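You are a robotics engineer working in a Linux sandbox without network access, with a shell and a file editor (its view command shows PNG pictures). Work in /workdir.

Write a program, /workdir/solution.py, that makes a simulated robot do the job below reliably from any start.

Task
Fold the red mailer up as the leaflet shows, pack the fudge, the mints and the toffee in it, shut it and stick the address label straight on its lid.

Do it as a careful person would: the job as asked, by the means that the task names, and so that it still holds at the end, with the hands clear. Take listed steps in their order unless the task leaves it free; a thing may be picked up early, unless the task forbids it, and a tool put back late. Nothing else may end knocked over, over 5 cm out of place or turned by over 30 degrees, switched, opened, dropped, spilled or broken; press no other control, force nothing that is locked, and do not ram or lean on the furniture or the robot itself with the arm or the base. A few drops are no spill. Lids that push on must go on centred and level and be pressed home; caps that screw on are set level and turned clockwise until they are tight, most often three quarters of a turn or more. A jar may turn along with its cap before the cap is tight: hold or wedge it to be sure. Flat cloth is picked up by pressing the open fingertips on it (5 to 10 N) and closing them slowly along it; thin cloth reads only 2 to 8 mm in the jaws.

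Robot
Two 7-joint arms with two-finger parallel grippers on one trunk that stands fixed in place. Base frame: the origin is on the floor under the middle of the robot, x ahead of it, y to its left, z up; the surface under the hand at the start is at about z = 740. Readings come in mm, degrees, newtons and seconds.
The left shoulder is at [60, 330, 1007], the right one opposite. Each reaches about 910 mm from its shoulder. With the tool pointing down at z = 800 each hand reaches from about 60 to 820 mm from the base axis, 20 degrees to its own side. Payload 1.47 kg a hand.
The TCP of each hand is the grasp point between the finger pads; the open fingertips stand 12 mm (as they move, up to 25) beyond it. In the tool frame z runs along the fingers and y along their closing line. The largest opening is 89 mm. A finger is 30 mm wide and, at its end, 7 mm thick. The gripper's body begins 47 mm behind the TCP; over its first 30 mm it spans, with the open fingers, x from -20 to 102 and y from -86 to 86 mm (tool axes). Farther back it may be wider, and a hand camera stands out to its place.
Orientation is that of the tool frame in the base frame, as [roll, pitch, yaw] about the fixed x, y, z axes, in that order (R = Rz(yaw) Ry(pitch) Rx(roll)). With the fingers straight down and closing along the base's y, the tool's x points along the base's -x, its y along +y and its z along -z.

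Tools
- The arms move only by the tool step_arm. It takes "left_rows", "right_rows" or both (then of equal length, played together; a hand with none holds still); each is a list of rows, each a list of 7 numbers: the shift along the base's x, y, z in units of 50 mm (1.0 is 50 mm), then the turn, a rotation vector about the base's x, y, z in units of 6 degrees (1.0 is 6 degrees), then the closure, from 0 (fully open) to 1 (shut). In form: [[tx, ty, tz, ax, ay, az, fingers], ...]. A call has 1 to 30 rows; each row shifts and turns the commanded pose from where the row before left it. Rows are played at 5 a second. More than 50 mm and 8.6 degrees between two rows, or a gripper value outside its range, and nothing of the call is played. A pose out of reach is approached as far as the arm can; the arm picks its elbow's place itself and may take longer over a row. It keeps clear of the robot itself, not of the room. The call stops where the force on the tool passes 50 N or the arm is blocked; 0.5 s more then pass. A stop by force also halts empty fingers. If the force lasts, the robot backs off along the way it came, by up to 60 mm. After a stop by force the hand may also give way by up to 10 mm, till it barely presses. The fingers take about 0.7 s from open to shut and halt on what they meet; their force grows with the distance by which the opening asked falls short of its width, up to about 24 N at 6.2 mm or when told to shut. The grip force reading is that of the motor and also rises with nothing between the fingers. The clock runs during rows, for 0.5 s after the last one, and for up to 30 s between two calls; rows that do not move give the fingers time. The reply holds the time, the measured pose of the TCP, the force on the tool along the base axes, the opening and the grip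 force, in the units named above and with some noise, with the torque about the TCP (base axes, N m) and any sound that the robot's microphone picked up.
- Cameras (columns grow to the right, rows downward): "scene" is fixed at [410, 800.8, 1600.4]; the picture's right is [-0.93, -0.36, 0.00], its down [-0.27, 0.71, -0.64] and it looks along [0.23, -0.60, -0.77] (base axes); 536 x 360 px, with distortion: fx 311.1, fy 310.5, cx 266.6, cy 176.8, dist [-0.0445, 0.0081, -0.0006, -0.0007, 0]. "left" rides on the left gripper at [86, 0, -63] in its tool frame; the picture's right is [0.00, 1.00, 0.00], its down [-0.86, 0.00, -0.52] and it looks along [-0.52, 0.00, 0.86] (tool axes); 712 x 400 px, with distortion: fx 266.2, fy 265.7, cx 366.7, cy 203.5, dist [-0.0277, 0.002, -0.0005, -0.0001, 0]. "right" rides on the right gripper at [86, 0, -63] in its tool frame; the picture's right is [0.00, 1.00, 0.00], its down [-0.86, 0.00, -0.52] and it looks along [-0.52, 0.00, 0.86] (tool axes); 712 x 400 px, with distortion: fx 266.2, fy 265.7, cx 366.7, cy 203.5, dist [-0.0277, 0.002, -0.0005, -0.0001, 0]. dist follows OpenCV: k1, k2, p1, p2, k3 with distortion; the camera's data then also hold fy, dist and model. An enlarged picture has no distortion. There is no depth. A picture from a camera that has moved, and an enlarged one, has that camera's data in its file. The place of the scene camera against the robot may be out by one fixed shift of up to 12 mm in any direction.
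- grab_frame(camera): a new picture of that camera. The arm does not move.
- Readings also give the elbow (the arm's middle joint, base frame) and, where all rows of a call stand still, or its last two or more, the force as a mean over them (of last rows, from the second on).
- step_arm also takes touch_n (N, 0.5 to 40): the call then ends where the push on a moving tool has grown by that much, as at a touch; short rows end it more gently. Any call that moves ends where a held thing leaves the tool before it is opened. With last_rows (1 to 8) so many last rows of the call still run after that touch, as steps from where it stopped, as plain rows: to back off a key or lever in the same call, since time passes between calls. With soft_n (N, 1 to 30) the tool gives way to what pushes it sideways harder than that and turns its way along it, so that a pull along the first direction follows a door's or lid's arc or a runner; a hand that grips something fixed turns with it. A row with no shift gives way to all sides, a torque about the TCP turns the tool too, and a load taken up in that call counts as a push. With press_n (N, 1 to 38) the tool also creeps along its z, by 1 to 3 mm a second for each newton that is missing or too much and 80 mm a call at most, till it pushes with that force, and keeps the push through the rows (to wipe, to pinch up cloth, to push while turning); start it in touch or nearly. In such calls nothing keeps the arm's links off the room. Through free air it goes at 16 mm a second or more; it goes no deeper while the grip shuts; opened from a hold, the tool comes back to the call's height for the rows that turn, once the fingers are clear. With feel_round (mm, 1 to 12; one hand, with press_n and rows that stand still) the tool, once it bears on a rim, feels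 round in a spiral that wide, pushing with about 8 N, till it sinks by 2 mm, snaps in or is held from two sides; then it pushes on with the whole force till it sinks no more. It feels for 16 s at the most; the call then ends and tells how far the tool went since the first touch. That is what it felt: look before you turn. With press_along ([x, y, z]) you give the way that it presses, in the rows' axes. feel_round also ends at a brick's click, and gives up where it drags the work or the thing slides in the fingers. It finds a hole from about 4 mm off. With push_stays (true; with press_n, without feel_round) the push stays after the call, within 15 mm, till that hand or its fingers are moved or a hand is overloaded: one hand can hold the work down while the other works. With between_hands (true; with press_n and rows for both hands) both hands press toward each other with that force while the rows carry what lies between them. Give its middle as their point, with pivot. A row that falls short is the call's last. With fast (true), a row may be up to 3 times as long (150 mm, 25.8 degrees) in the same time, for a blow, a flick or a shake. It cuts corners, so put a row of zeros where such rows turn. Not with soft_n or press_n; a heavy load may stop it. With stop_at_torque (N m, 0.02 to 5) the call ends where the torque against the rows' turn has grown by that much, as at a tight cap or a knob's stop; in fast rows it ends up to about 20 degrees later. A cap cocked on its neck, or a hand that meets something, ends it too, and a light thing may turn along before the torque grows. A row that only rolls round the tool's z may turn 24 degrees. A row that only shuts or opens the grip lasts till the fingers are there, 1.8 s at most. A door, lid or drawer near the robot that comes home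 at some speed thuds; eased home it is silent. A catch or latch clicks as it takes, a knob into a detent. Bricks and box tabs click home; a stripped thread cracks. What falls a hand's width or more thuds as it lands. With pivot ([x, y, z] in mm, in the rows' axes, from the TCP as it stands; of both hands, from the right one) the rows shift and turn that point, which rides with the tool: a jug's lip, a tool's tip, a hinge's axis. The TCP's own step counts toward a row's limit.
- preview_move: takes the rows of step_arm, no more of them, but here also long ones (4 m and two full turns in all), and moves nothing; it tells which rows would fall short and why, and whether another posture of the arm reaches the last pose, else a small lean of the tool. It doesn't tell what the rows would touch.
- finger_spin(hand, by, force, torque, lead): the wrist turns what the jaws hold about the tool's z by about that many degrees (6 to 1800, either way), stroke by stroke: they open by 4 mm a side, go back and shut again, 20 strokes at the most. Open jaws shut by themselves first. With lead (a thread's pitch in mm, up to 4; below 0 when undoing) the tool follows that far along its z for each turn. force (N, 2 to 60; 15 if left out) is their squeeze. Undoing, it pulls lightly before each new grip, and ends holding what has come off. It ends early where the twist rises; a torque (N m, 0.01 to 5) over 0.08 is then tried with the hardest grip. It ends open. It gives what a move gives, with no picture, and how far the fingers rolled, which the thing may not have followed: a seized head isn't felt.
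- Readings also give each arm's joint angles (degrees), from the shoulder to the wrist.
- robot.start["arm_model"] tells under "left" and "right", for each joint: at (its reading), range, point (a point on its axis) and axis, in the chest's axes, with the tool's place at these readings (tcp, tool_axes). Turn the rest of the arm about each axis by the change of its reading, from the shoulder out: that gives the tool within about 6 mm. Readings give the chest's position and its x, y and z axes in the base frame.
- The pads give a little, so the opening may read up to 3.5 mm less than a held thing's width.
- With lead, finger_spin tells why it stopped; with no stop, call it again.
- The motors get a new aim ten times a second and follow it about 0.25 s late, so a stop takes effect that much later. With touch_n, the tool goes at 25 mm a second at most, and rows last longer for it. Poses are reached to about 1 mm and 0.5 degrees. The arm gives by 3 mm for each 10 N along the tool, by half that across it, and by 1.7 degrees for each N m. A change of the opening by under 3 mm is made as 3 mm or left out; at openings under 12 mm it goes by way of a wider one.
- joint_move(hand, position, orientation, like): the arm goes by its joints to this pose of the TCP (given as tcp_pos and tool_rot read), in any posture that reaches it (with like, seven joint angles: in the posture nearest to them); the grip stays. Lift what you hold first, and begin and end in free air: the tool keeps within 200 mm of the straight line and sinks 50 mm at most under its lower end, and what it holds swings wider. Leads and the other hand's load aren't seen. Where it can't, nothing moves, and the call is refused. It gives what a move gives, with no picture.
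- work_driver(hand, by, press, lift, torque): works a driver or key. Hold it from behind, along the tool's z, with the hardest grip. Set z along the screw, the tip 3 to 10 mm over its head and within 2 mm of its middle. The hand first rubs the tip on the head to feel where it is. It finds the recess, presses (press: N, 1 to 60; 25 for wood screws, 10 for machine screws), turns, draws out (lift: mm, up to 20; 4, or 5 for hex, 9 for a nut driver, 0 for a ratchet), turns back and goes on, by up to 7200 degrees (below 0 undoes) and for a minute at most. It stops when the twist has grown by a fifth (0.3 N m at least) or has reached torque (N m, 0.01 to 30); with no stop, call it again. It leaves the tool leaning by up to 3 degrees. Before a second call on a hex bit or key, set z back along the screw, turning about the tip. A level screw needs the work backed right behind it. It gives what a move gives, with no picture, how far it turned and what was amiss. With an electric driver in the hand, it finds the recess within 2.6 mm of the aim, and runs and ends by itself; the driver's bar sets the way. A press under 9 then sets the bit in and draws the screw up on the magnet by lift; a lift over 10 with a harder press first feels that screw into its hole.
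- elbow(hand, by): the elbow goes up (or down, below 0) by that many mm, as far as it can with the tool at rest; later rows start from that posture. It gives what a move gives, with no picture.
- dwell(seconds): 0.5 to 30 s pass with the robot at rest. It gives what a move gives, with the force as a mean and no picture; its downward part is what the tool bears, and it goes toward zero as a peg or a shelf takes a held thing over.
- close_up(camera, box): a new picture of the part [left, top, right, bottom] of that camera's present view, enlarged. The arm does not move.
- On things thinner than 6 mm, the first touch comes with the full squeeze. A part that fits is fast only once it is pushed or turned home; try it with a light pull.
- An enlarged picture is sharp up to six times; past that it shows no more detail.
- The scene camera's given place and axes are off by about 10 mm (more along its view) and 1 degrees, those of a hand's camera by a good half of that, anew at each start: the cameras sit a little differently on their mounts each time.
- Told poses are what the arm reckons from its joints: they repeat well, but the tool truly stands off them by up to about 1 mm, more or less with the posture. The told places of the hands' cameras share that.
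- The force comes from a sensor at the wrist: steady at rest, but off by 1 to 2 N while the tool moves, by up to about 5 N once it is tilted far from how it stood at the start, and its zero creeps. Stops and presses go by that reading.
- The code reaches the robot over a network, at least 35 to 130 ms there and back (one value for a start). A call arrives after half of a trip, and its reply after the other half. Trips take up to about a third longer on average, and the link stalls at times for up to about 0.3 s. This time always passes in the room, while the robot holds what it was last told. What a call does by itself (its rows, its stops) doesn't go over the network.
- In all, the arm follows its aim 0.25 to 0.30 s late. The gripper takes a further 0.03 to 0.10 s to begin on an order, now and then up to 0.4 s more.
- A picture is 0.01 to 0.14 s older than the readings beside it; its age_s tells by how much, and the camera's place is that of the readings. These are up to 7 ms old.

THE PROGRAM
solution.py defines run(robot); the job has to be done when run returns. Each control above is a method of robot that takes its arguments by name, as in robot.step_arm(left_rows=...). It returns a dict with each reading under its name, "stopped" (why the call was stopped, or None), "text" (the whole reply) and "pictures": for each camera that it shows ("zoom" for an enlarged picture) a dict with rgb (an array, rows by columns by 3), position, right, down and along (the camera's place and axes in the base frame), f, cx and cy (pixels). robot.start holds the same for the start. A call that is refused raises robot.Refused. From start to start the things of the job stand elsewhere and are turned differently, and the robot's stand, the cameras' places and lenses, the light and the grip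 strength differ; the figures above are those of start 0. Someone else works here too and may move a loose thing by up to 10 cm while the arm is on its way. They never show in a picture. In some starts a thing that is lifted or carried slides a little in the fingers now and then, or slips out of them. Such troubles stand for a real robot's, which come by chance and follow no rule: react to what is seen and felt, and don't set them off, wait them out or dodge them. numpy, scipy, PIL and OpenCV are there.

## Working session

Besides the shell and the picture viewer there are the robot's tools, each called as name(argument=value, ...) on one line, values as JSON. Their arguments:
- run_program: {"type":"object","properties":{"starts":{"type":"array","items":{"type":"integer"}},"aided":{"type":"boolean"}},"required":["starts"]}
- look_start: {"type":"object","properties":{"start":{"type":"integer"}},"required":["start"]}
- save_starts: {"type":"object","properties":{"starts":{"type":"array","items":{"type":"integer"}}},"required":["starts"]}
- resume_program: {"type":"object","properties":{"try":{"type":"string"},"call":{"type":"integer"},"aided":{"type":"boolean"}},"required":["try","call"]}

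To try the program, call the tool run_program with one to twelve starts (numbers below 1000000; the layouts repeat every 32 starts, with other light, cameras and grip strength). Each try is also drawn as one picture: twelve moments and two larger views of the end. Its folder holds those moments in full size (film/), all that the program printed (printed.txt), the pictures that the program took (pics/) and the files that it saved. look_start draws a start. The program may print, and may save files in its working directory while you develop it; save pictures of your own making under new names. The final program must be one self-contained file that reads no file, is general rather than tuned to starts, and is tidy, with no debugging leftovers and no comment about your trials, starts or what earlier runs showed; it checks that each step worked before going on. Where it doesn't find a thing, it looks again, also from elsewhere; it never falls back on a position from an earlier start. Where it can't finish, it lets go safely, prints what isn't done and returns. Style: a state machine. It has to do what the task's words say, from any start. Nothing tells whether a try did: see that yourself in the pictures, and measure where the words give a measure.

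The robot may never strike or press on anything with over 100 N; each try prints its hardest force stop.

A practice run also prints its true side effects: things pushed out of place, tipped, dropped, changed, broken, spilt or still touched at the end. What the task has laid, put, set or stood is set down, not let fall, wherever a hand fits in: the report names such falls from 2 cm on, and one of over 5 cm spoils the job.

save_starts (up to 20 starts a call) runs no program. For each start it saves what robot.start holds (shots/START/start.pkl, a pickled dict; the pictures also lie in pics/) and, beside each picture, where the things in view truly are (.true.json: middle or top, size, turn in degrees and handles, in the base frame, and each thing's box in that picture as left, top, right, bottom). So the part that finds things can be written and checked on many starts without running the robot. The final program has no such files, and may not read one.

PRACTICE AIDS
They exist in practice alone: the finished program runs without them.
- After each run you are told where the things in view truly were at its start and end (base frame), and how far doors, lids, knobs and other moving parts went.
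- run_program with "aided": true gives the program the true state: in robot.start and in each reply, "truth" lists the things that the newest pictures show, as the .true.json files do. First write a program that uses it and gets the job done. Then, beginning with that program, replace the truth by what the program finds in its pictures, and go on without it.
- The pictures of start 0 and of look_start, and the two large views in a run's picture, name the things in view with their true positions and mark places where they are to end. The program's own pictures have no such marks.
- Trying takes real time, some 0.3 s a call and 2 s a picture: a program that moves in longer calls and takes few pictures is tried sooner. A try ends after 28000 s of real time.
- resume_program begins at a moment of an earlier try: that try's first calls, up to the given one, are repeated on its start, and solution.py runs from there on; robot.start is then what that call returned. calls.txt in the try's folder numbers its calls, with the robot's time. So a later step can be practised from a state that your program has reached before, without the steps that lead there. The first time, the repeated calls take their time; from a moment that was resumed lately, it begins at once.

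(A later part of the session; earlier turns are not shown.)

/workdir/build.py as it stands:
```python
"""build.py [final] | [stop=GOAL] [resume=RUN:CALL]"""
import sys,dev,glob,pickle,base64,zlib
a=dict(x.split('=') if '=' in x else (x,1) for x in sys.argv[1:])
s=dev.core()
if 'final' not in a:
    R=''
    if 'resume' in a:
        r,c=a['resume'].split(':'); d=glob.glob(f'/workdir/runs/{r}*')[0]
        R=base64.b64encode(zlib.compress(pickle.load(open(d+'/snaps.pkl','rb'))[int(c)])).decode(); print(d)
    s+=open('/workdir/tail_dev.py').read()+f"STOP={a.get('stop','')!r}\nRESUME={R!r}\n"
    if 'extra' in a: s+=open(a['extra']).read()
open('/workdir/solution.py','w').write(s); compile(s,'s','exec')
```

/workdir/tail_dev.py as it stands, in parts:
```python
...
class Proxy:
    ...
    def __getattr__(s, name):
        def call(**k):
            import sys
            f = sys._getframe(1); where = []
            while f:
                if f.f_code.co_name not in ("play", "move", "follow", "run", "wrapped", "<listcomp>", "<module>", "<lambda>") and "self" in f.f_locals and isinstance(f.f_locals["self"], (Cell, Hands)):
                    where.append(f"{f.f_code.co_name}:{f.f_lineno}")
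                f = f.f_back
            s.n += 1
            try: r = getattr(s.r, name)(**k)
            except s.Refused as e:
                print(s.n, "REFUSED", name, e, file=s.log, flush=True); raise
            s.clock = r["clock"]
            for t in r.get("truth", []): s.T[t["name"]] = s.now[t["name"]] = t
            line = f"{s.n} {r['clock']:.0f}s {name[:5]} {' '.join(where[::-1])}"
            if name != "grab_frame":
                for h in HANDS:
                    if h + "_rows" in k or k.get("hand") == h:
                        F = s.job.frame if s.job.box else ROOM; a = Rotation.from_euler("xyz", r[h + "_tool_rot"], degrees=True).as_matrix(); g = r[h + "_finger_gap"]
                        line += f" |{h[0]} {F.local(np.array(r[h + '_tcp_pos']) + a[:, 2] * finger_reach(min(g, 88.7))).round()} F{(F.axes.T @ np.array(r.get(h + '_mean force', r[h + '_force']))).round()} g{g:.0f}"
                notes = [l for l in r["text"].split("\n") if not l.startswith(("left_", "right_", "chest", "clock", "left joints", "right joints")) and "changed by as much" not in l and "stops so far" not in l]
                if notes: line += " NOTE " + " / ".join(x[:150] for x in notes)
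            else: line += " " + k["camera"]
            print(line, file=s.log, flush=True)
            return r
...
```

```bash
cd /workdir && sed -n 280,580p src/g_job.py
```

```text
        return self.decide

    def in_place(self):
        shift, angle = self.frame.offset(self.places[0])
        return shift < 14 and angle < 2.5 and -6 < self.edge_v() - OVERHANG < 4

    def clear_table(self):
        """Slide the sweets out of the way of the blank and of the hands."""
        first, second = self.places
        route = drag_route(self.box, first, self.edge, self.fixed(), self.loose())
        busy = np.vstack([mailer_swept(self.box, route + [second]), work_points(second, BOX_WORK)])
        for name in sorted(self.sweets, key=lambda name: -abs(self.sweets[name]["y"])):
            if self.visits[name] < 2 and room(busy, [block(self.sweets[name], SWEETS[name])]) < 5:
                self.visits[name] += 1
                self.slide_aside(name, busy)
                return self.clear_table
        return self.place_blank

    def place_blank(self):
        """Two fingertips drag the blank square to the table's edge, with its front wall overhanging."""
        for _ in range(9):
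            self.watch()
            if self.in_place():
                return self.lift_lid if self.box["back"] < 35 else self.decide
            route = drag_route(self.box, self.places[0], self.edge, self.fixed(), self.loose())
            frames = [frame for frame in frames_along(route, 30, 6) if self.frame.offset(frame)[1] <= 62]
            turned = wrap(frames[-1].yaw - self.frame.yaw)
            across = 0 if self.frame.offset(self.places[0])[1] <= 45 else wrap(-90 - turned / 2 - self.frame.yaw)
            grips = [Frame(*frame.world([0, -12, 0])[:2], frame.yaw + across) for frame in frames]
            ways = {hand: [grip.place(DRAGGER, SIDE[hand]) for grip in grips] for hand in HANDS}
            self.hands.bring(ways, 100)
            self.drag(ways, 7)
            self.box.update(x=frames[-1].x, y=frames[-1].y, yaw=frames[-1].yaw)
        raise Trouble("the blank doesn't come to its place")

    # ---- front and back wall

    def raise_back(self):
        return self.clear_table if self.box["back"] < 35 else self.crease_back

    def lift_lid(self):
        """One hand tips the blank over the table's edge, so that the other gets under the lid and raises it."""
        hands, edge = self.hands, self.edge_v()
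        level = seesaw(edge, 0)
        aside = shifted(level, 60, 0, 130)._replace(axes=tool(90))
        hand = self.worker(UNDER_LID + LID_ARC[:5], [shifted(level, z=60), seesaw(edge, 21)])
        holder = OTHER[hand]
        self.unsure = [either("back", 0, 70)]
        self.start(holder, [aside, shifted(level, z=60), shifted(level, z=8)], [seesaw(edge, 21)])
        self.start(hand, UNDER_LID[:1], UNDER_LID + BACK_WALL_DOWN)
        self.follow(holder, [level], step=3, wait=1)
        self.follow(holder, [seesaw(edge, tilt) for tilt in (7, 14, 21)], twist=3, wait=2)
        self.follow(hand, UNDER_LID[1:], step=15)
        self.follow(holder, [seesaw(edge, tilt) for tilt in (14, 7, 0, -3)], twist=3, wait=1)
        hands.press(holder, 16, stay=True)
        self.follow(hand, LID_ARC[:5], step=12, wait=1)
        self.follow(hand, LID_ARC[3::-1] + [BESIDE_LID], step=20)
        hands.move({holder: [hands.by(holder, z=60), self.of(holder, aside)]})
        return self.check

    def crease_back(self):
        """The back wall is folded far over, so that it springs back to upright."""
        behind = swung(LID_ARC[0], np.array([0, 59, 0]), turn(x=self.box["back"] - 48))._replace(axes=LIFTER)
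        way = [shifted(behind, 105), behind] + [pose for pose in BACK_WALL_DOWN[1:] if pose.tip[1] < behind.tip[1]]
        hand = self.worker(way + BACK_WALL_FREE, ON_SIDE_PANEL)
        self.unsure = [either("back", 0, 110)] + [either(f"{side} back ear", -60, 0) for side in HANDS]
        self.start(OTHER[hand], ON_SIDE_PANEL)
        self.hands.press(OTHER[hand], 22, stay=True)
        self.start(hand, way[:1], way + BACK_WALL_FREE)
        self.follow(hand, way[1:-1], step=15)
        self.follow(hand, way[-1:], step=8)
        self.overfold(hand, 1, 135, 158)
        self.follow(hand, BACK_WALL_FREE, step=15)
        return self.check

    def raise_front(self):
        overhangs = -95 < self.edge_v() < -62 and self.frame.offset(self.places[0])[1] < 10
        return self.crease_front if overhangs or self.box["front"] > 30 else self.place_blank

    def crease_front(self):
        """A finger scoops the front wall up from below the table's edge and folds it far over."""
        hand = self.worker(TO_FRONT + SCOOP + FRONT_WALL_UP, ON_FLOOR)
        self.unsure = [either("front", 0, 110)] + [either(f"{side} front ear", -60, 0) for side in HANDS]
        self.start(OTHER[hand], ON_FLOOR, high=200)
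        self.hands.press(OTHER[hand], 25, stay=True)
        self.start(hand, TO_FRONT, SCOOP + FRONT_WALL_UP + FRONT_WALL_FREE)
        self.follow(hand, SCOOP, step=4)
        self.follow(hand, FRONT_WALL_UP, step=6)
        self.overfold(hand, -1, 150, 164)
        self.follow(hand, FRONT_WALL_FREE, step=12)
        self.follow(OTHER[hand], ON_FLOOR[1::-1])
        return self.check

    # ---- ears and side walls

    def hold_in_place(self, hand):
        """Grip the front wall, and slide the mailer to where both arms have room if it isn't there."""
        self.grip(hand, ASTRIDE_FRONT, GRIP_FRONT, 130)
        shift, angle = self.frame.offset(self.places[1])
        if shift > 20 or angle > 6:
            frames = frames_along([self.frame, self.places[1]])
            self.hands.move({hand: [frame.place(GRIP_FRONT, SIDE[hand]) for frame in frames]}, step=15, wait=1)
            self.box.update(x=frames[-1].x, y=frames[-1].y, yaw=frames[-1].yaw)
            self.watch([OTHER[hand]])

    def let_go_front(self, hand):
        self.hands.jaws(hand, 30, wait=2)
        self.follow(hand, [shifted(GRIP_FRONT, 30, 0, 90, 30)])

    def fold_ears(self):
        hand = RIGHT if min(self.box["right back ear"], self.box["right front ear"]) <= 40 else LEFT
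        self.hold_in_place(OTHER[hand])
        self.unsure = [[{ear: 90.0}] + either(ear, -50, 10) for ear in (f"{hand} back ear", f"{hand} front ear")]
        for end in (1, -1):
            self.fold(hand, *ear_fold(end))
        self.start(hand, SQUARE_BACK[:1], SQUARE_BACK)
        self.follow(hand, SQUARE_BACK[1:], step=30)
        self.let_go_front(OTHER[hand])
        return self.check

    def fold_side(self):
        """A finger gets under the side panel, raises it and rolls it over the ears."""
        hand = LEFT if self.box["left outer"] <= 80 else RIGHT
        holder = OTHER[hand]
        self.hold_in_place(holder)
        self.unsure = [[side_wall(hand, *angles) for angles in ((90, 86, 94), (51, 40, 64), (45, 0, 0), (0, 0, 0))]]
        level = self.hands.aim[holder]
        tipped = swung(level, self.frame.world([103 * SIDE[holder], 0, 0]), turn(*self.frame.axes[:, 1] * 6 * SIDE[holder]))
        self.start(hand, TO_SIDE[:1], TO_SIDE + UNDER_SIDE + SIDE_UP + SIDE_OVER + SIDE_IN)
        self.hands.move({hand: self.of(hand, TO_SIDE[1]), holder: tipped})
        self.hands.move({hand: self.of(hand, UNDER_SIDE), holder: [tipped, tipped, level]}, step=15)
        self.follow(hand, SIDE_UP, step=20, wait=1)
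        self.follow(hand, SIDE_OVER, step=10, wait=1)
        self.follow(hand, SIDE_IN, step=3, wait=1)
        self.latch(hand)
        self.follow(hand, OFF_SIDE[:1], wait=2)
        self.follow(hand, OFF_SIDE[1:])
        self.let_go_front(holder)
        return self.check

    def latch(self, hand):
        """Pinch the double wall together and press it down till its tabs click into the floor."""
        hands = self.hands
        hands.heard = ""
        for force in (12, 16, 10, 20):
            self.follow(hand, SIDE_IN[-1:], wait=1)
            hands.jaws(hand, 0, wait=3)
            hands.press(hand, force)
            hands.move({hand: hands.by(hand, gap=15)}, wait=5, press_n=force, press_along=[0, 0, -1])
            if "click" in hands.heard:
                return

    # ---- packing

    def carry_way(self, hand, grasp, u):
        """From a grasp round the upright lid to above a place in the mailer."""
        way = [shifted(grasp, z=95, gap=0)]
        beside, behind, _ = self.frame.local(grasp.tip) * [SIDE[hand], 1, 1]
        if behind > 59:
            way.append(way[0]._replace(tip=self.frame.world([max(beside, 270) * SIDE[hand], behind, 100])))
        if beside > 110 or behind > 59:
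            way.append(self.of(hand, at(220, -25, 100, PACKER)))
        return way + [self.of(hand, at(u, 3, 100, PACKER))]

    def best_grasp(self, name, state):
        """The hand for a sweet, its way down to it and into the mailer, and how much room that leaves."""
        hand = LEFT if state["y"] > self.box["y"] else RIGHT
        obstacles = self.fixed() + self.loose(name) + self.panels()
        ways = [(way + self.carry_way(hand, way[-1], 0), room(swept(way), obstacles))
                for way in grasps(state, SWEETS[name])]
        return hand, *max(((way, min(clearance, self.hands.ease(hand, way))) for way, clearance in ways),
                          key=lambda rated: min(15, rated[1]) - rated[0][0].axes[0, 0])

    def pick(self, name):
        """Grip a sweet by its narrow sides. Tells which hand has it."""
        hands, size = self.hands, SWEETS[name]
        state, hand = self.hover(self.sweet_finder(name), self.sweets[name], lambda state: self.best_grasp(name, state)[:2])
        self.sweets[name] = state
        way = max(grasps(state, size), key=lambda way: way[0].axes[:, 0] @ hands.aim[hand].axes[:, 0])
        hands.move({hand: way[:2]})
        if hands.move({hand: way[2]}, step=5, touch_n=10):
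            raise Trouble(f"the fingers have landed on the {name}")
        hands.jaws(hand, size[1])
        hands.jaws(hand, 0, wait=2)
        if abs(hands.gap(hand) - size[1]) > 6:
            hands.jaws(hand, way[2].gap)
            raise Trouble(f"the fingers haven't got the {name}")
        return hand

    def carry(self, hand, name, u):
        """Set the gripped sweet down in the mailer; if it meets a wall, try a little to either side."""
        hands = self.hands
        hands.move({hand: self.carry_way(hand, hands.aim[hand], u)}, step=30, carrying=True)
        self.sweets[name].update(x=hands.aim[hand].tip[0], y=hands.aim[hand].tip[1])
        for v in (3, 11, -5, 19, -13):
            if hands.gap(hand) < 10:
                raise Trouble(f"the {name} slipped out")
            self.follow(hand, [at(u, v, 72, PACKER)])
            self.follow(hand, [at(u, v, 3, PACKER)], step=5, touch_n=4)
            if hands.aim[hand].tip[2] < TABLE + 25:
                break
        hands.jaws(hand, SWEETS[name][1] + 6, wait=2)
        hands.move({hand: [hands.by(hand, z=70), self.of(hand, at(u, -10, 120, PACKER, 70))]}, step=25, wait=1)

    def pack(self):
        """Two sweets go in side by side and are pushed apart; the narrowest goes between them."""
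        name = min((name for name in SWEETS if name not in self.packed), key=lambda name: name == "mints")
        hand, _, rating = self.best_grasp(name, self.sweets[name])
        if rating < 4 and self.visits[name + " freed"] < 2:
            self.visits[name + " freed"] += 1
            self.slide_aside(name, work_points(self.frame, BOX_WORK))
            return self.pack
        taken = [self.frame.local(frame_of(self.sweets[other]).origin)[0] for other in self.packed]
        if len(taken) == 2:
            self.start(hand, SPREAD[:2], high=200)
            self.follow(hand, SPREAD[2:-2], step=3, wait=2)
            self.follow(hand, SPREAD[-2:])
            self.watch()
        hand = self.pick(name)
        self.carry(hand, name, 0 if len(taken) == 2 else -37 * np.sign(taken[0]) * SIDE[hand] if taken else 37)
        seen = find_sweet([self.view(hand)], name, self.near(self.box, 110))
        if not seen or (np.abs(self.frame.local(frame_of(seen).origin)[:2]) > [85, 35]).any():
            raise Trouble(f"the {name} isn't in the mailer")
        self.sweets[name] = seen
        self.packed.append(name)
        return self.check

    # ---- the lid

    def fold_wing(self):
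        hand = RIGHT if self.box["right wing"] <= 70 else LEFT
        holder = OTHER[hand]
        self.unsure = [either(f"{hand} wing", -20, 110)]
        self.grip(holder, ASTRIDE_FLAP, shifted(ASTRIDE_FLAP[-1], gap=0), 270)
        self.fold(hand, *wing_fold())
        self.hands.jaws(holder, 50, wait=2)
        self.follow(holder, [ASTRIDE_FLAP[0], shifted(ASTRIDE_FLAP[0], 150, -40)])
        return self.check

    def shut_lid(self):
        """One hand backs the mailer; the other creases the flap, tucks it in and presses the lid home."""
        hand = self.worker(tuck() + OFF_FLAP + ON_LID, BACKSTOP)
        holder = OTHER[hand]
        self.unsure = [[{"lid": lid, "flap": flap} for lid, flap in ((91.0, 88.0), (30.0, 58.0), (0.0, 10.0))]]
        self.start(holder, BACKSTOP)
        if self.box["lid"] < 15:
            self.grip(hand, ASTRIDE_FLAP, kink(0, 0), 270)
            self.follow(hand, [kink(-3, 12), kink(-6, 24), kink(-6, 36), kink(0, 18, 0)], step=6, twist=5, wait=1)
            self.hands.jaws(hand, 40)
            self.follow(hand, [shifted(kink(0, 18, 0), 20, -18, 60, 40)])
            way = tuck()
        else:
            way = tuck(self.box["lid"], self.box["flap"])
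        self.start(hand, way[:1], way + OFF_FLAP, high=270)
        self.follow(hand, way[1:], step=6, wait=1)
        self.follow(hand, OFF_FLAP + ON_LID[:1], step=20)
        self.follow(hand, ON_LID[1:], step=5, touch_n=12)
        self.lift(hand)
        self.follow(holder, [shifted(BACKSTOP[-1], v=25), BACKSTOP[0]])
        return self.check

    # ---- the label

    def stick_label(self):
        """One hand peels the label off its stand and lays it on the lid; the other presses it down."""
        hands = self.hands
        hand = LEFT if self.label["y"] > self.box["y"] else RIGHT
        helper, side = OTHER[hand], SIDE[hand]
        self.label, _ = self.hover(find_label, self.label, lambda label: (hand, [frame_of(label).place(OVER_LABEL, side)]))
        stand = frame_of(self.label)
        axes = max((tool(camera, 0, -lean) for lean in (45, 35, 25) for camera in (180, 0)), key=lambda axes: min(
            8, hands.ease(hand, stand.place(label_pick(axes), side) + self.of(hand, label_lay(axes, side)))))
        pick, lay = stand.place(label_pick(axes), side), label_lay(axes, side)
        hands.bring({hand: pick + self.of(hand, lay)}, 160)
        hands.move({hand: pick[1]}, step=25)
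        hands.move({hand: pick[2]}, step=8, wait=1)
        hands.move({hand: pick[3]}, step=2, wait=3)
        hands.move({hand: hands.by(hand, z=45)}, step=4)
        self.lift(hand, 40)
        self.watch([helper])
        self.follow(hand, lay[:1], step=25)
        self.follow(hand, lay[1:], step=4, wait=1)
        u = LABEL_SPOT * SIDE[helper]
        self.start(helper, [at(u + 80, 40, 130, SMOOTHER), at(u, 28, 80, SMOOTHER)])
        self.follow(helper, [at(u, 28, 55, SMOOTHER)], step=4, touch_n=4)
        self.follow(hand, [shifted(lay[-1], z=2, gap=14)], wait=3)
        self.follow(hand, [shifted(lay[-1], 0, -25, 14, 14), shifted(lay[-1], 0, -40, 32, 14)], step=8)
        self.follow(hand, [shifted(lay[-1], 150, -40, 110, 14)._replace(axes=tool(90))])
        for v in (28, 0, -30):
            self.follow(helper, [at(u, v, 72, SMOOTHER)])
            self.follow(helper, [at(u, v, 50, SMOOTHER)], step=4, touch_n=7)
            self.lift(helper, 12)
        self.labelled = True
        return self.check


def run(robot):
    Job(robot).run()
```

```bash
cd /workdir && python3 - <<'E'
s=open('tail_dev.py').read()
s=s.replace('s.clock = r["clock"]','s.clock = r.get("clock", s.clock)').replace("""{r['clock']:.0f}s {name[:5]}""","""{s.clock:.0f}s {name[:5]}""")
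open('tail_dev.py','w').write(s)
E
python3 build.py; cat out.sh; cat mont.py; ls runs | tail -5
```

```text
#!/bin/bash
d=$(ls -d /workdir/runs/* | tail -1); [ -n "$1" ] && d=$(ls -d /workdir/runs/$(printf %03d $1)_*); echo $d; date +%T; cut -c1-${2:-260} $d/printed.txt
import sys,glob
from PIL import Image,ImageDraw
# usage: mont.py run pattern [cols] [scale] [first] [count]
run=glob.glob(f'runs/{int(sys.argv[1]):03d}_*')[0]; pat=sys.argv[2] if len(sys.argv)>2 else '*'
cols=int(sys.argv[3]) if len(sys.argv)>3 else 2; sc=float(sys.argv[4]) if len(sys.argv)>4 else 1
a=int(sys.argv[5]) if len(sys.argv)>5 else 0; n=int(sys.argv[6]) if len(sys.argv)>6 else 99
fs=[f for f in sorted(glob.glob(f'{run}/pics/{pat}.png')) if '/000_' not in f] if not pat.startswith('/') else sorted(glob.glob(run+pat))
fs=fs[a:][:n]
ims=[Image.open(f).convert('RGB') for f in fs]
w=int(max(i.width for i in ims)*sc);h=int(max(i.height for i in ims)*sc)
W=Image.new('RGB',(w*cols,h*((len(ims)+cols-1)//cols)))
for k,(f,i) in enumerate(zip(fs,ims)):
    i=i.resize((int(i.width*sc),int(i.height*sc)),Image.LANCZOS); ImageDraw.Draw(i).text((3,3),f.split('/')[-1],fill=(255,255,0)); W.paste(i,((k%cols)*w,(k//cols)*h))
W.save('pics/m.png'); print(len(fs),W.size)
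051_start4
051_start7
051_start8
052_start0
052_start4
```

run_program(starts=[0,4], aided=true)

```text
start 0: the program ran to its end; ended at 583 s after 309 calls; force stops 0; side effects: none; picture: runs/053_start0/film.png
truly, at the start (base frame, mm): red mailer middle [525.0, 89.0, 741.0], turned -85.0 degrees; fudge middle [573.0, 452.0, 749.0], turned 178.0 degrees; red mailer inside top [529.0, 90.0, 743.0], turned -85.0 degrees; mints middle [502.0, 538.0, 749.0], turned -22.0 degrees; toffee middle [504.0, -200.0, 749.0], turned -159.0 degrees; address label middle [749.0, -229.0, 810.0], turned -56.0 degrees; red mailer right wall top middle [540.0, -75.0, 741.0], turned to 0.0 degrees (shut 90.0, open 0.0); red mailer right outer wall middle [537.0, -43.0, 741.0], turned to -0.0 degrees (shut 90.0, open 0.0); red mailer right inner wall middle [543.0, -107.0, 741.0], turned to 0.0 degrees (shut 90.0, open 0.0); red mailer right back ear middle [623.0, -28.0, 741.0], turned to 0.0 degrees (shut 90.0, open 0.0); red mailer right front ear middle [450.0, -44.0, 741.0], turned to -0.0 degrees (shut 90.0, open 0.0); red mailer left front ear middle [426.0, 206.0, 741.0], turned to -0.0 degrees (shut 90.0, open 0.0); red mailer right lid wing middle [710.0, -7.0, 741.0], turned to 0.0 degrees (shut 90.0, open 0.0); red mailer back wall middle [612.0, 97.0, 741.0], turned to -0.0 degrees (shut 90.0, open 0.0); red mailer front wall middle [437.0, 81.0, 741.0], turned to 0.0 degrees (shut 90.0, open 0.0); red mailer left inner wall middle [506.0, 285.0, 741.0], turned to 0.0 degrees (shut 90.0, open 0.0)
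truly, at the end (base frame, mm): red mailer middle [431.0, -15.0, 742.0], turned -96.0 degrees; fudge middle [573.0, 452.0, 749.0], turned 178.0 degrees; red mailer inside top [435.0, -15.0, 743.0], turned -96.0 degrees; mints middle [502.0, 538.0, 749.0], turned -22.0 degrees; toffee middle [559.0, -296.0, 749.0], turned -159.0 degrees; address label middle [749.0, -229.0, 810.0], turned -56.0 degrees; red mailer right inner wall middle [409.0, -210.0, 742.0], turned to 0.0 degrees (shut 90.0, open 0.0); red mailer right wall top middle [413.0, -178.0, 742.0], turned to 0.1 degrees (shut 90.0, open 0.0); red mailer left inner wall middle [453.0, 181.0, 742.0], turned to 0.0 degrees (shut 90.0, open 0.0); red mailer right outer wall middle [416.0, -146.0, 742.0], turned to 0.3 degrees (shut 90.0, open 0.0); red mailer left wall top middle [449.0, 149.0, 742.0], turned to 0.1 degrees (shut 90.0, open 0.0); red mailer left front ear middle [359.0, 120.0, 741.0], turned to 0.8 degrees (shut 90.0, open 0.0); red mailer right front ear middle [331.0, -130.0, 741.0], turned to 0.4 degrees (shut 90.0, open 0.0); red mailer right back ear middle [503.0, -149.0, 742.0], turned to 0.5 degrees (shut 90.0, open 0.0); red mailer left outer wall middle [446.0, 117.0, 742.0], turned to -0.1 degrees (shut 90.0, open 0.0); red mailer left back ear middle [531.0, 101.0, 742.0], turned to 0.0 degrees (shut 90.0, open 0.0)
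truly, parts that move: red mailer right wall top turns from 90 (shut) to 0 (open) degrees: 0 at the start, 0 to 0.3 on the way, 0.1 at the end; red mailer right outer wall turns from 90 (shut) to 0 (open) degrees: -0 at the start, -0 to 0.8 on the way, 0.3 at the end; red mailer right inner wall turns from 90 (shut) to 0 (open) degrees: 0 at the start, 0 to 0.1 on the way, 0 at the end; red mailer right back ear turns from 90 (shut) to 0 (open) degrees: 0 at the start, 0 to 0.6 on the way, 0.5 at the end; red mailer right front ear turns from 90 (shut) to 0 (open) degrees: -0 at the start, -0 to 0.5 on the way, 0.4 at the end; red mailer left front ear turns from 90 (shut) to 0 (open) degrees: -0 at the start, -0 to 0.8 on the way, 0.8 at the end; red mailer right lid wing turns from 90 (shut) to 0 (open) degrees: 0 at the start, 0 to 0 on the way, 0 at the end; red mailer back wall turns from 90 (shut) to 0 (open) degrees: -0 at the start, -6.8 to 0.3 on the way, -0 at the end
0 0s survey
11 14s clear_table
21 34s clear_table
21 34s place_blank
     met[np.float64(1.0), np.float64(1.0), np.float64(1.0), np.float64(1.0)] (454,1,-90) err(1,1,0)
53 76s lift_lid
lift_lid: row 1 steps farther than a row can; nothing moved
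65 110s recover
     met[np.float64(0.99)] (455,-6,-94) err(1,1,-1)
70 119s clear_table
70 119s place_blank
     met[np.float64(0.99), np.float64(0.99)] (451,-1,-91) err(1,0,-0)
82 132s lift_lid
     met[np.float64(0.99)] (448,-7,-95) err(-0,-0,-1)
98 174s clear_table
98 174s place_blank
     met[np.float64(1.0), np.float64(0.99)] (450,-2,-92) err(0,-0,0)
110 188s lift_lid
     met[np.float64(0.99)] (452,-9,-95) err(1,-0,-0)
126 229s clear_table
126 229s place_blank
     met[np.float64(0.99), np.float64(0.99)] (452,-2,-92) err(-0,-0,0)
138 242s lift_lid
lift_lid: row 1 steps farther than a row can; nothing moved
150 276s recover
     met[np.float64(0.99)] (451,-8,-95) err(1,-0,-0)
155 285s clear_table
155 285s place_blank
     met[np.float64(0.99), np.float64(0.99)] (449,-2,-91) err(0,0,-0)
167 298s lift_lid
lift_lid: row 1 steps farther than a row can; nothing moved
179 333s recover
     met[np.float64(0.99)] (449,-8,-95) err(1,0,-1)
184 342s clear_table
184 342s place_blank
     met[np.float64(0.99), np.float64(0.99)] (449,-2,-92) err(-0,1,-1)
196 355s lift_lid
     met[np.float64(0.99)] (452,-11,-95) err(-0,0,-0)
214 400s clear_table
214 400s place_blank
     met[np.float64(0.99), np.float64(0.99)] (450,-2,-91) err(0,0,-0)
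226 414s lift_lid
     met[np.float64(0.99)] (436,-15,-96) err(1,1,0)
242 455s clear_table
242 455s place_blank
     met[np.float64(0.98), np.float64(0.98), np.float64(0.98)] (448,-3,-92) err(0,0,-0) Rinner=-5/0
263 480s lift_lid
lift_lid: row 1 steps farther than a row can; nothing moved
276 516s recover
     met[np.float64(0.99)] (446,-10,-95) err(0,0,-1)
281 524s clear_table
281 524s place_blank
     met[np.float64(0.99), np.float64(0.99)] (448,-2,-92) err(0,1,-0)
293 539s lift_lid
     met[np.float64(0.99)] (431,-14,-97) err(0,1,-1)
Not done: raise the back wall, raise the front wall, fold the ears, fold the side walls, pack the sweets, fold the wings, shut the lid, stick on the label
end 309 582.5

start 4: the program ran to its end; ended at 435 s after 265 calls; force stops 4, the hardest at 50 N; side effects: none; picture: runs/053_start4/film.png
truly, at the start (base frame, mm): red mailer middle [411.0, -45.0, 741.0], turned -61.0 degrees; fudge middle [419.0, 270.0, 749.0], turned -141.0 degrees; red mailer inside top [414.0, -43.0, 743.0], turned -61.0 degrees; mints middle [574.0, 265.0, 749.0], turned -159.0 degrees; toffee middle [344.0, -304.0, 749.0], turned -110.0 degrees; address label middle [680.0, -353.0, 810.0], turned -82.0 degrees; red mailer left outer wall middle [347.0, 72.0, 741.0], turned to -0.0 degrees (shut 90.0, open 0.0); red mailer left wall top middle [332.0, 100.0, 741.0], turned to 0.0 degrees (shut 90.0, open 0.0); red mailer left back ear middle [427.0, 107.0, 741.0], turned to 0.0 degrees (shut 90.0, open 0.0); red mailer right front ear middle [395.0, -197.0, 741.0], turned to -0.0 degrees (shut 90.0, open 0.0); red mailer left inner wall middle [317.0, 128.0, 741.0], turned to 0.0 degrees (shut 90.0, open 0.0); red mailer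 right outer wall middle [474.0, -161.0, 741.0], turned to -0.0 degrees (shut 90.0, open 0.0); red mailer right wall top middle [489.0, -190.0, 741.0], turned to 0.0 degrees (shut 90.0, open 0.0); red mailer right inner wall middle [505.0, -218.0, 741.0], turned to 0.0 degrees (shut 90.0, open 0.0); red mailer left front ear middle [274.0, 25.0, 741.0], turned to -0.0 degrees (shut 90.0, open 0.0); red mailer front wall middle [334.0, -87.0, 741.0], turned to 0.0 degrees (shut 90.0, open 0.0)
truly, at the end (base frame, mm): red mailer middle [343.0, 2.0, 742.0], turned -86.0 degrees; fudge middle [493.0, 400.0, 749.0], turned -141.0 degrees; red mailer inside top [347.0, 2.0, 743.0], turned -86.0 degrees; mints middle [574.0, 265.0, 749.0], turned -159.0 degrees; toffee middle [344.0, -304.0, 749.0], turned -110.0 degrees; address label middle [680.0, -353.0, 810.0], turned -82.0 degrees; red mailer right inner wall middle [356.0, -194.0, 742.0], turned to 0.0 degrees (shut 90.0, open 0.0); red mailer left inner wall middle [330.0, 198.0, 742.0], turned to 0.1 degrees (shut 90.0, open 0.0); red mailer right wall top middle [354.0, -162.0, 742.0], turned to 0.0 degrees (shut 90.0, open 0.0); red mailer left wall top middle [332.0, 167.0, 742.0], turned to 0.2 degrees (shut 90.0, open 0.0); red mailer left back ear middle [421.0, 134.0, 742.0], turned to 0.4 degrees (shut 90.0, open 0.0); red mailer right outer wall middle [352.0, -130.0, 742.0], turned to 0.0 degrees (shut 90.0, open 0.0); red mailer left outer wall middle [334.0, 134.0, 742.0], turned to 0.0 degrees (shut 90.0, open 0.0); red mailer right back ear middle [438.0, -118.0, 742.0], turned to 0.1 degrees (shut 90.0, open 0.0); red mailer left lid wing middle [511.0, 127.0, 742.0], turned to 0.4 degrees (shut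 90.0, open 0.0); red mailer right front ear middle [265.0, -129.0, 742.0], turned to 0.6 degrees (shut 90.0, open 0.0)
truly, parts that move: red mailer left outer wall turns from 90 (shut) to 0 (open) degrees: -0 at the start, -0 to 0.9 on the way, 0 at the end; red mailer left wall top turns from 90 (shut) to 0 (open) degrees: 0 at the start, 0 to 0.2 on the way, 0.2 at the end; red mailer left back ear turns from 90 (shut) to 0 (open) degrees: 0 at the start, 0 to 0.5 on the way, 0.4 at the end; red mailer right front ear turns from 90 (shut) to 0 (open) degrees: -0 at the start, -0 to 0.7 on the way, 0.6 at the end; red mailer left inner wall turns from 90 (shut) to 0 (open) degrees: 0 at the start, 0 to 0.1 on the way, 0.1 at the end; red mailer right outer wall turns from 90 (shut) to 0 (open) degrees: -0 at the start, -0 to 0.1 on the way, 0 at the end; red mailer right wall top turns from 90 (shut) to 0 (open) degrees: 0 at the start, 0 to 0.1 on the way, 0 at the end; red mailer right inner wall turns from 90 (shut) to 0 (open) degrees: 0 at the start, 0 to 0 on the way, 0 at the end
)
80 130s clear_table
80 130s place_blank
     met[np.float64(0.89), np.float64(0.88), np.float64(0.9)] (351,2,-89) err(1,2,0)
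101 154s lift_lid
lift_lid: row 1 steps farther than a row can; nothing moved
114 188s recover
     met[np.float64(0.87)] (350,8,-85) err(1,2,-0)
119 196s clear_table
119 196s place_blank
     met[np.float64(0.9), np.float64(0.88)] (350,3,-88) err(1,2,0)
131 209s lift_lid
     met[np.float64(0.87)] (343,9,-85) err(0,2,-0)
147 250s clear_table
147 250s place_blank
place_blank: an arm was stopped: stopped in row 4 (left hand): the force on the tool passed its limit at 50 N (the readings are from after the stop); the commanded pose is now the measured one
     met[np.float64(0.9)] (343,9,-85) err(-1,3,-0)
154 259s recover
     met[np.float64(0.9)] (345,8,-85) err(1,2,-0)
159 263s clear_table
159 263s place_blank
     met[np.float64(0.9), np.float64(0.89)] (348,2,-88) err(1,2,0)
171 276s lift_lid
     met[np.float64(0.88)] (330,12,-83) err(1,2,-0)
186 316s clear_table
186 316s place_blank
     met[np.float64(0.89), np.float64(0.88), np.float64(0.89)] (349,1,-88) err(1,2,-0)
209 345s lift_lid
lift_lid: row 1 steps farther than a row can; nothing moved
221 378s recover
     met[np.float64(0.87)] (332,10,-83) err(1,1,-0)
226 387s clear_table
226 387s place_blank
place_blank: an arm was stopped: stopped in row 4 (left hand): the force on the tool passed its limit at 50 N (the readings are from after the stop); the commanded pose is now the measured one
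     met[np.float64(0.9)] (332,10,-83) err(-4,4,2) Linner=-5/0
233 396s recover
     met[np.float64(0.91)] (337,8,-85) err(1,1,0)
238 401s clear_table
238 401s place_blank
place_blank: an arm was stopped: stopped in row 4 (left hand): the force on the tool passed its limit at 50 N (the readings are from after the stop); the commanded pose is now the measured one
     met[np.float64(0.9)] (337,8,-85) err(-3,6,0)
247 414s recover
     met[np.float64(0.9)] (341,4,-86) err(0,1,-1)
252 419s clear_table
252 419s place_blank
place_blank: an arm was stopped: stopped in row 4 (left hand): the force on the tool passed its limit at 50 N (the readings are from after the stop); the commanded pose is now the measured one
     met[np.float64(0.91)] (341,5,-86) err(-2,3,0)
259 428s recover
     met[np.float64(0.91)] (344,4,-86) err(1,2,-0)
Not done: raise the back wall, raise the front wall, fold the ears, fold the side walls, pack the sweets, fold the wings, shut the lid, stick on the label
end 265 434.7
```

```bash
cd /workdir && sed -n 1,100p runs/053_start0/log.txt | cut -c1-200; echo; sed -n 148,156p runs/053_start4/log.txt | cut -c1-220
```

```text
1 2s step_ survey:1308 look_round:1103 look:1099 bring:318 |r [260. 390. 320.] F[-0. -0.  0.] g89
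2 5s joint survey:1308 look_round:1103 look:1099 bring:320 repose:326 |r [260. 389. 320.] F[ 0.  0. -0.] g89
3 7s step_ survey:1308 look_round:1103 look:1099 bring:323 |l [-230.  380.  340.] F[-1. -0.  0.] g89 |r [230. 381. 340.] F[-0.  0. -0.] g89
4 7s grab_ survey:1308 look_round:1103 look:1100 view:1096 left
5 7s grab_ survey:1308 look_round:1103 look:1100 view:1096 right
6 10s step_ survey:1308 look_round:1103 look:1099 bring:323 |l [-230.  450.  319.] F[-0.  0.  0.] g89 |r [231. 450. 320.] F[-0.  0.  0.] g89
7 10s grab_ survey:1308 look_round:1103 look:1100 view:1096 left
8 10s grab_ survey:1308 look_round:1103 look:1100 view:1096 right
9 14s step_ survey:1308 look_round:1103 look:1099 bring:323 |l [-200.  520.  299.] F[-0. -0.  0.] g89 |r [200. 520. 300.] F[ 0. -0.  0.] g89
10 14s grab_ survey:1308 look_round:1103 look:1100 view:1096 left
11 14s grab_ survey:1308 look_round:1103 look:1100 view:1096 right
12 23s step_ clear_table:1336 slide_aside:1227 hover:1134 bring:323 |r [286. -47. 109.] F[0. 0. 0.] g89
13 23s grab_ clear_table:1336 slide_aside:1227 hover:1135 view:1096 right
14 24s step_ clear_table:1336 slide_aside:1229 |r [286. -48.  26.] F[ 0. -0.  0.] g0
15 26s step_ clear_table:1336 slide_aside:1230 drag:1177 |r [285. -48.  20.] F[-0. -0.  1.] g0
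16 28s step_ clear_table:1336 slide_aside:1230 drag:1179 |r [285. -47.  20.] F[-1. -1.  4.] g0
17 30s step_ clear_table:1336 slide_aside:1230 drag:1184 |r [386.  -3.  19.] F[-1. -1.  5.] g0
18 31s step_ clear_table:1336 slide_aside:1230 drag:1187 |r [386.  -3.  19.] F[-1. -2.  5.] g0
19 32s step_ clear_table:1336 slide_aside:1230 drag:1188 |r [385.  -2.  78.] F[-0. -0.  0.] g0
20 34s step_ clear_table:1336 slide_aside:1231 |r [385.  -2. 111.] F[ 0. -0.  0.] g89
21 34s grab_ clear_table:1336 slide_aside:1232 view:1096 right
22 37s step_ place_blank:1343 watch:1110 look:1099 bring:323 |l [-193.   18.  209.] F[-0.  0. -0.] g89 |r [185. -18. 210.] F[ 0. -0.  0.] g89
23 37s grab_ place_blank:1343 watch:1110 look:1100 view:1096 left
24 37s grab_ place_blank:1343 watch:1110 look:1100 view:1096 right
25 40s step_ place_blank:1352 bring:323 |l [-90. -12.   9.] F[-0.  0. -0.] g0 |r [ 90. -12.  10.] F[ 0. -0.  0.] g0
26 41s step_ place_blank:1353 drag:1177 |l [-90. -12.   6.] F[-0. -0.  0.] g0 |r [ 90. -13.   6.] F[ 0. -0.  0.] g0
27 43s step_ place_blank:1353 drag:1179 |l [-90. -12.   6.] F[-1. -2.  6.] g0 |r [ 90. -12.   5.] F[ 1. -3.  7.] g0
28 46s step_ place_blank:1353 drag:1184 |l [ -9. -86.   6.] F[-2.  2.  6.] g0 |r [ 170. -100.    6.] F[-2.  2.  6.] g0
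29 47s step_ place_blank:1353 drag:1187 |l [ -8. -87.   6.] F[-2.  0.  7.] g0 |r [ 173. -104.    6.] F[-1.  3.  6.] g0
30 49s step_ place_blank:1353 drag:1188 |l [ -8. -86.  63.] F[-0.  0. -0.] g0 |r [ 175. -107.   61.] F[-0. -0.  0.] g0
31 50s step_ place_blank:1343 watch:1110 look:1099 bring:323 |l [-190.    0.  210.] F[-0.  0. -0.] g88 |r [192.  -2. 208.] F[ 0. -0.  0.] g89
32 50s grab_ place_blank:1343 watch:1110 look:1100 view:1096 left
33 50s grab_ place_blank:1343 watch:1110 look:1100 view:1096 right
34 53s step_ place_blank:1352 bring:323 |l [-90. -12.  10.] F[-0. -0. -0.] g0 |r [ 92. -15.   8.] F[-0. -0.  0.] g0
35 54s step_ place_blank:1353 drag:1177 |l [-91. -12.   8.] F[-0.  0. -0.] g0 |r [ 92. -14.   6.] F[-0. -0.  0.] g0
36 56s step_ place_blank:1353 drag:1179 |l [-90. -11.   6.] F[-1. -2.  6.] g0 |r [ 92. -14.   6.] F[ 1. -3.  7.] g0
37 58s step_ place_blank:1353 drag:1184 |l [-71. -38.   5.] F[-2.  2.  5.] g0 |r [108. -42.   5.] F[-2.  2.  9.] g0
38 59s step_ place_blank:1353 drag:1187 |l [-70. -39.   5.] F[-3.  2.  8.] g0 |r [110. -47.   5.] F[-2.  3.  7.] g0
39 60s step_ place_blank:1353 drag:1188 |l [-69. -42.  61.] F[-0.  1.  0.] g0 |r [112. -51.  62.] F[ 0. -0.  0.] g0
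40 62s step_ place_blank:1343 watch:1110 look:1099 bring:323 |l [-190.   -2.  209.] F[-0.  0. -1.] g88 |r [192.  -4. 208.] F[ 0. -0.  0.] g89
41 62s grab_ place_blank:1343 watch:1110 look:1100 view:1096 left
42 62s grab_ place_blank:1343 watch:1110 look:1100 view:1096 right
43 64s step_ place_blank:1352 bring:318 |r [266. -78. 319.] F[ 0. -0. -0.] g89
44 65s joint place_blank:1352 bring:320 repose:326 |r [264. -75. 319.] F[-0. -0.  0.] g89
45 68s step_ place_blank:1352 bring:323 |l [-89. -14.  10.] F[-0.  0. -0.] g0 |r [ 91. -12.  11.] F[-0. -0.  0.] g0
46 69s step_ place_blank:1353 drag:1177 |l [-90. -14.   6.] F[-0.  0.  0.] g0 |r [ 91. -12.   7.] F[-0. -0.  0.] g0
47 71s step_ place_blank:1353 drag:1179 |l [-90. -14.   6.] F[-1. -2.  7.] g0 |r [ 90. -11.   6.] F[ 1. -3.  7.] g0
48 72s step_ place_blank:1353 drag:1184 |l [-86. -20.   6.] F[-2.  2.  5.] g0 |r [ 94. -22.   6.] F[-0.  3.  6.] g0
49 73s step_ place_blank:1353 drag:1187 |l [-84. -22.   6.] F[-3.  2.  7.] g0 |r [ 96. -25.   6.] F[-1.  2.  6.] g0
50 74s step_ place_blank:1353 drag:1188 |l [-84. -25.  62.] F[-0.  0. -0.] g0 |r [ 98. -29.  61.] F[ 0.  0. -0.] g0
51 76s step_ place_blank:1343 watch:1110 look:1099 bring:323 |l [-190.   -3.  209.] F[-0.  0. -0.] g89 |r [193.  -2. 207.] F[ 0. -0.  0.] g89
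52 76s grab_ place_blank:1343 watch:1110 look:1100 view:1096 left
53 76s grab_ place_blank:1343 watch:1110 look:1100 view:1096 right
54 81s step_ lift_lid:1370 start:1167 bring:323 |r [112. -68. 129.] F[ 0. -0.  0.] g89
55 84s step_ lift_lid:1370 start:1169 |r [ 52. -68.   7.] F[ 0. -0.  0.] g89
56 88s step_ lift_lid:1371 start:1167 bring:323 |l [-150.  213.  168.] F[-0.  1. -0.] g0
57 90s step_ lift_lid:1372 |r [ 51. -66.   3.] F[ 3. -1. 10.] g87
58 92s step_ lift_lid:1373 |r [ 51. -69.   3.] F[ 0. -2.  6.] g86
59 95s step_ lift_lid:1374 |l [-71. 219.  61.] F[-2.  2.  1.] g0
60 98s step_ lift_lid:1375 |r [ 50. -65.   3.] F[1. 1. 9.] g88
61 100s step_ lift_lid:1376 press:299 |r [ 50. -62.   1.] F[ 2.  2. 14.] g89
62 106s step_ lift_lid:1377 |l [-70.  31. 154.] F[-1.  1. -0.] g0
63 110s step_ lift_lid:1378 |l [-175.  193.  114.] F[-1.  1. -0.] g0
64 110s step_ lift_lid:1379 |r [ 55. -69.  54.] F[-0. -1.  0.] g85 NOTE stopped in row 3 (right hand): the held thing left the tool; the commanded pose is now the measured one
65 REFUSED step_arm row 1 steps farther than a row can; nothing moved
66 112s step_ recover:1293 retreat:1243 |l [-224.  193.  163.] F[-1.  1. -0.] g0
67 114s step_ recover:1293 retreat:1243 |r [ 56. -65. 124.] F[0. 0. 0.] g85
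68 119s step_ check:1289 watch:1110 look:1099 bring:323 |l [-190.    1.  210.] F[-0.  0. -0.] g89 |r [191.   0. 210.] F[ 0. -1.  0.] g88
69 119s grab_ check:1289 watch:1110 look:1100 view:1096 left
70 119s grab_ check:1289 watch:1110 look:1100 view:1096 right
71 121s step_ place_blank:1343 watch:1110 look:1099 bring:323 |l [-187.  -11.  210.] F[-1.  0. -0.] g89 |r [194.  12. 210.] F[ 0. -0.  0.] g88
72 121s grab_ place_blank:1343 watch:1110 look:1100 view:1096 left
73 121s grab_ place_blank:1343 watch:1110 look:1100 view:1096 right
74 124s step_ place_blank:1352 bring:323 |l [-90. -11.  10.] F[-0. -0. -0.] g0 |r [ 91. -13.  10.] F[0. 0. 0.] g0
75 125s step_ place_blank:1353 drag:1177 |l [-90. -11.   6.] F[-0.  0.  0.] g0 |r [ 91. -12.   6.] F[ 0. -0.  1.] g0
76 127s step_ place_blank:1353 drag:1179 |l [-90. -11.   5.] F[-1. -2.  7.] g0 |r [ 91. -11.   5.] F[ 2. -2.  7.] g0
77 128s step_ place_blank:1353 drag:1184 |l [-94. -20.   6.] F[1. 3. 6.] g0 |r [ 85. -11.   5.] F[ 3. -2.  8.] g0
78 129s step_ place_blank:1353 drag:1187 |l [-96. -24.   5.] F[1. 3. 7.] g0 |r [ 84. -11.   6.] F[ 3. -0.  6.] g0
79 130s step_ place_blank:1353 drag:1188 |l [-98. -28.  61.] F[-0. -0.  0.] g0 |r [ 84. -13.  62.] F[ 0. -0.  0.] g0
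80 132s step_ place_blank:1343 watch:1110 look:1099 bring:323 |l [-191.   -3.  208.] F[-0.  0. -0.] g89 |r [190.  -1. 209.] F[-0. -0.  0.] g88
81 132s grab_ place_blank:1343 watch:1110 look:1100 view:1096 left
82 132s grab_ place_blank:1343 watch:1110 look:1100 view:1096 right
83 136s step_ lift_lid:1370 start:1167 bring:323 |r [110. -65. 130.] F[ 0. -0.  0.] g88
84 140s step_ lift_lid:1370 start:1169 |r [ 50. -64.   9.] F[0. 0. 0.] g88
85 143s step_ lift_lid:1371 start:1167 bring:323 |l [-151.  212.  167.] F[-1.  0.  0.] g0
86 145s step_ lift_lid:1372 |r [ 50. -63.   3.] F[2. 0. 7.] g87
87 147s step_ lift_lid:1373 |r [ 49. -64.   3.] F[0. 0. 2.] g85 NOTE stopped in row 7 (right hand): the held thing left the tool; the commanded pose is now the measured one
88 149s step_ lift_lid:1373 |r [ 49. -64.   4.] F[ 0. -1.  5.] g86
89 152s step_ lift_lid:1374 |l [-72. 219.  60.] F[-3.  3.  1.] g0
90 155s step_ lift_lid:1375 |r [ 49. -61.   4.] F[2. 2. 7.] g86
91 157s step_ lift_lid:1376 press:299 |r [ 49. -57.   1.] F[ 3.  3. 13.] g89
92 162s step_ lift_lid:1377 |l [-71.  30. 153.] F[-1.  1.  0.] g0
93 167s step_ lift_lid:1378 |l [-176.  193.  112.] F[-1.  0. -0.] g0
94 168s step_ lift_lid:1379 |r [ 50. -64.  43.] F[ 0. -0. -0.] g84 NOTE stopped in row 2 (right hand): the held thing left the tool; the commanded pose is now the measured one
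95 171s step_ lift_lid:1379 |r [110. -64. 129.] F[ 0. -0.  0.] g84
96 174s step_ check:1289 watch:1110 look:1099 bring:323 |l [-190.   -7.  208.] F[-0.  0. -0.] g89 |r [190.   4. 209.] F[-0. -1.  0.] g87
97 174s grab_ check:1289 watch:1110 look:1100 view:1096 left
98 174s grab_ check:1289 watch:1110 look:1100 view:1096 right
99 177s step_ place_blank:1343 watch:1110 look:1099 bring:323 |l [-188.  -19.  208.] F[-1.  0. -0.] g89 |r [192.  15. 209.] F[ 0. -0.  0.] g87
100 177s grab_ place_blank:1343 watch:1110 look:1100 view:1096 left

148 252s step_ place_blank:1343 watch:1110 look:1099 bring:323 |l [-193.   16.  209.] F[0. 0. 0.] g88 |r [188. -20. 209.] F[-1.  0.  0.] g89
149 252s grab_ place_blank:1343 watch:1110 look:1100 view:1096 left
150 252s grab_ place_blank:1343 watch:1110 look:1100 view:1096 right
151 255s step_ place_blank:1352 bring:323 |l [-90. -12.  10.] F[-0.  0. -0.] g0 |r [ 92. -16.  10.] F[0. 1. 0.] g0
152 256s step_ place_blank:1353 drag:1177 |l [-90. -12.   6.] F[-0. -0.  0.] g0 |r [ 93. -16.   6.] F[-0.  0.  2.] g0
153 258s step_ place_blank:1353 drag:1179 |l [-90. -12.   5.] F[-2. -2.  7.] g0 |r [ 93. -16.   6.] F[ 0. -1.  6.] g0
154 259s step_ place_blank:1353 drag:1184 |l [-87.  -7.   6.] F[-0. -0.  1.] g0 |r [ 92. -12.   6.] F[ 0. -0.  2.] g0 NOTE stopped in row 4 (left hand): the force on the tool passed its limit at 50 N (the readings are fr
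155 260s step_ recover:1293 retreat:1243 |l [-96.  -6.  75.] F[-0. -0.  0.] g0
156 262s step_ recover:1293 retreat:1243 |r [101. -11.  75.] F[-1.  0. -0.] g0
```

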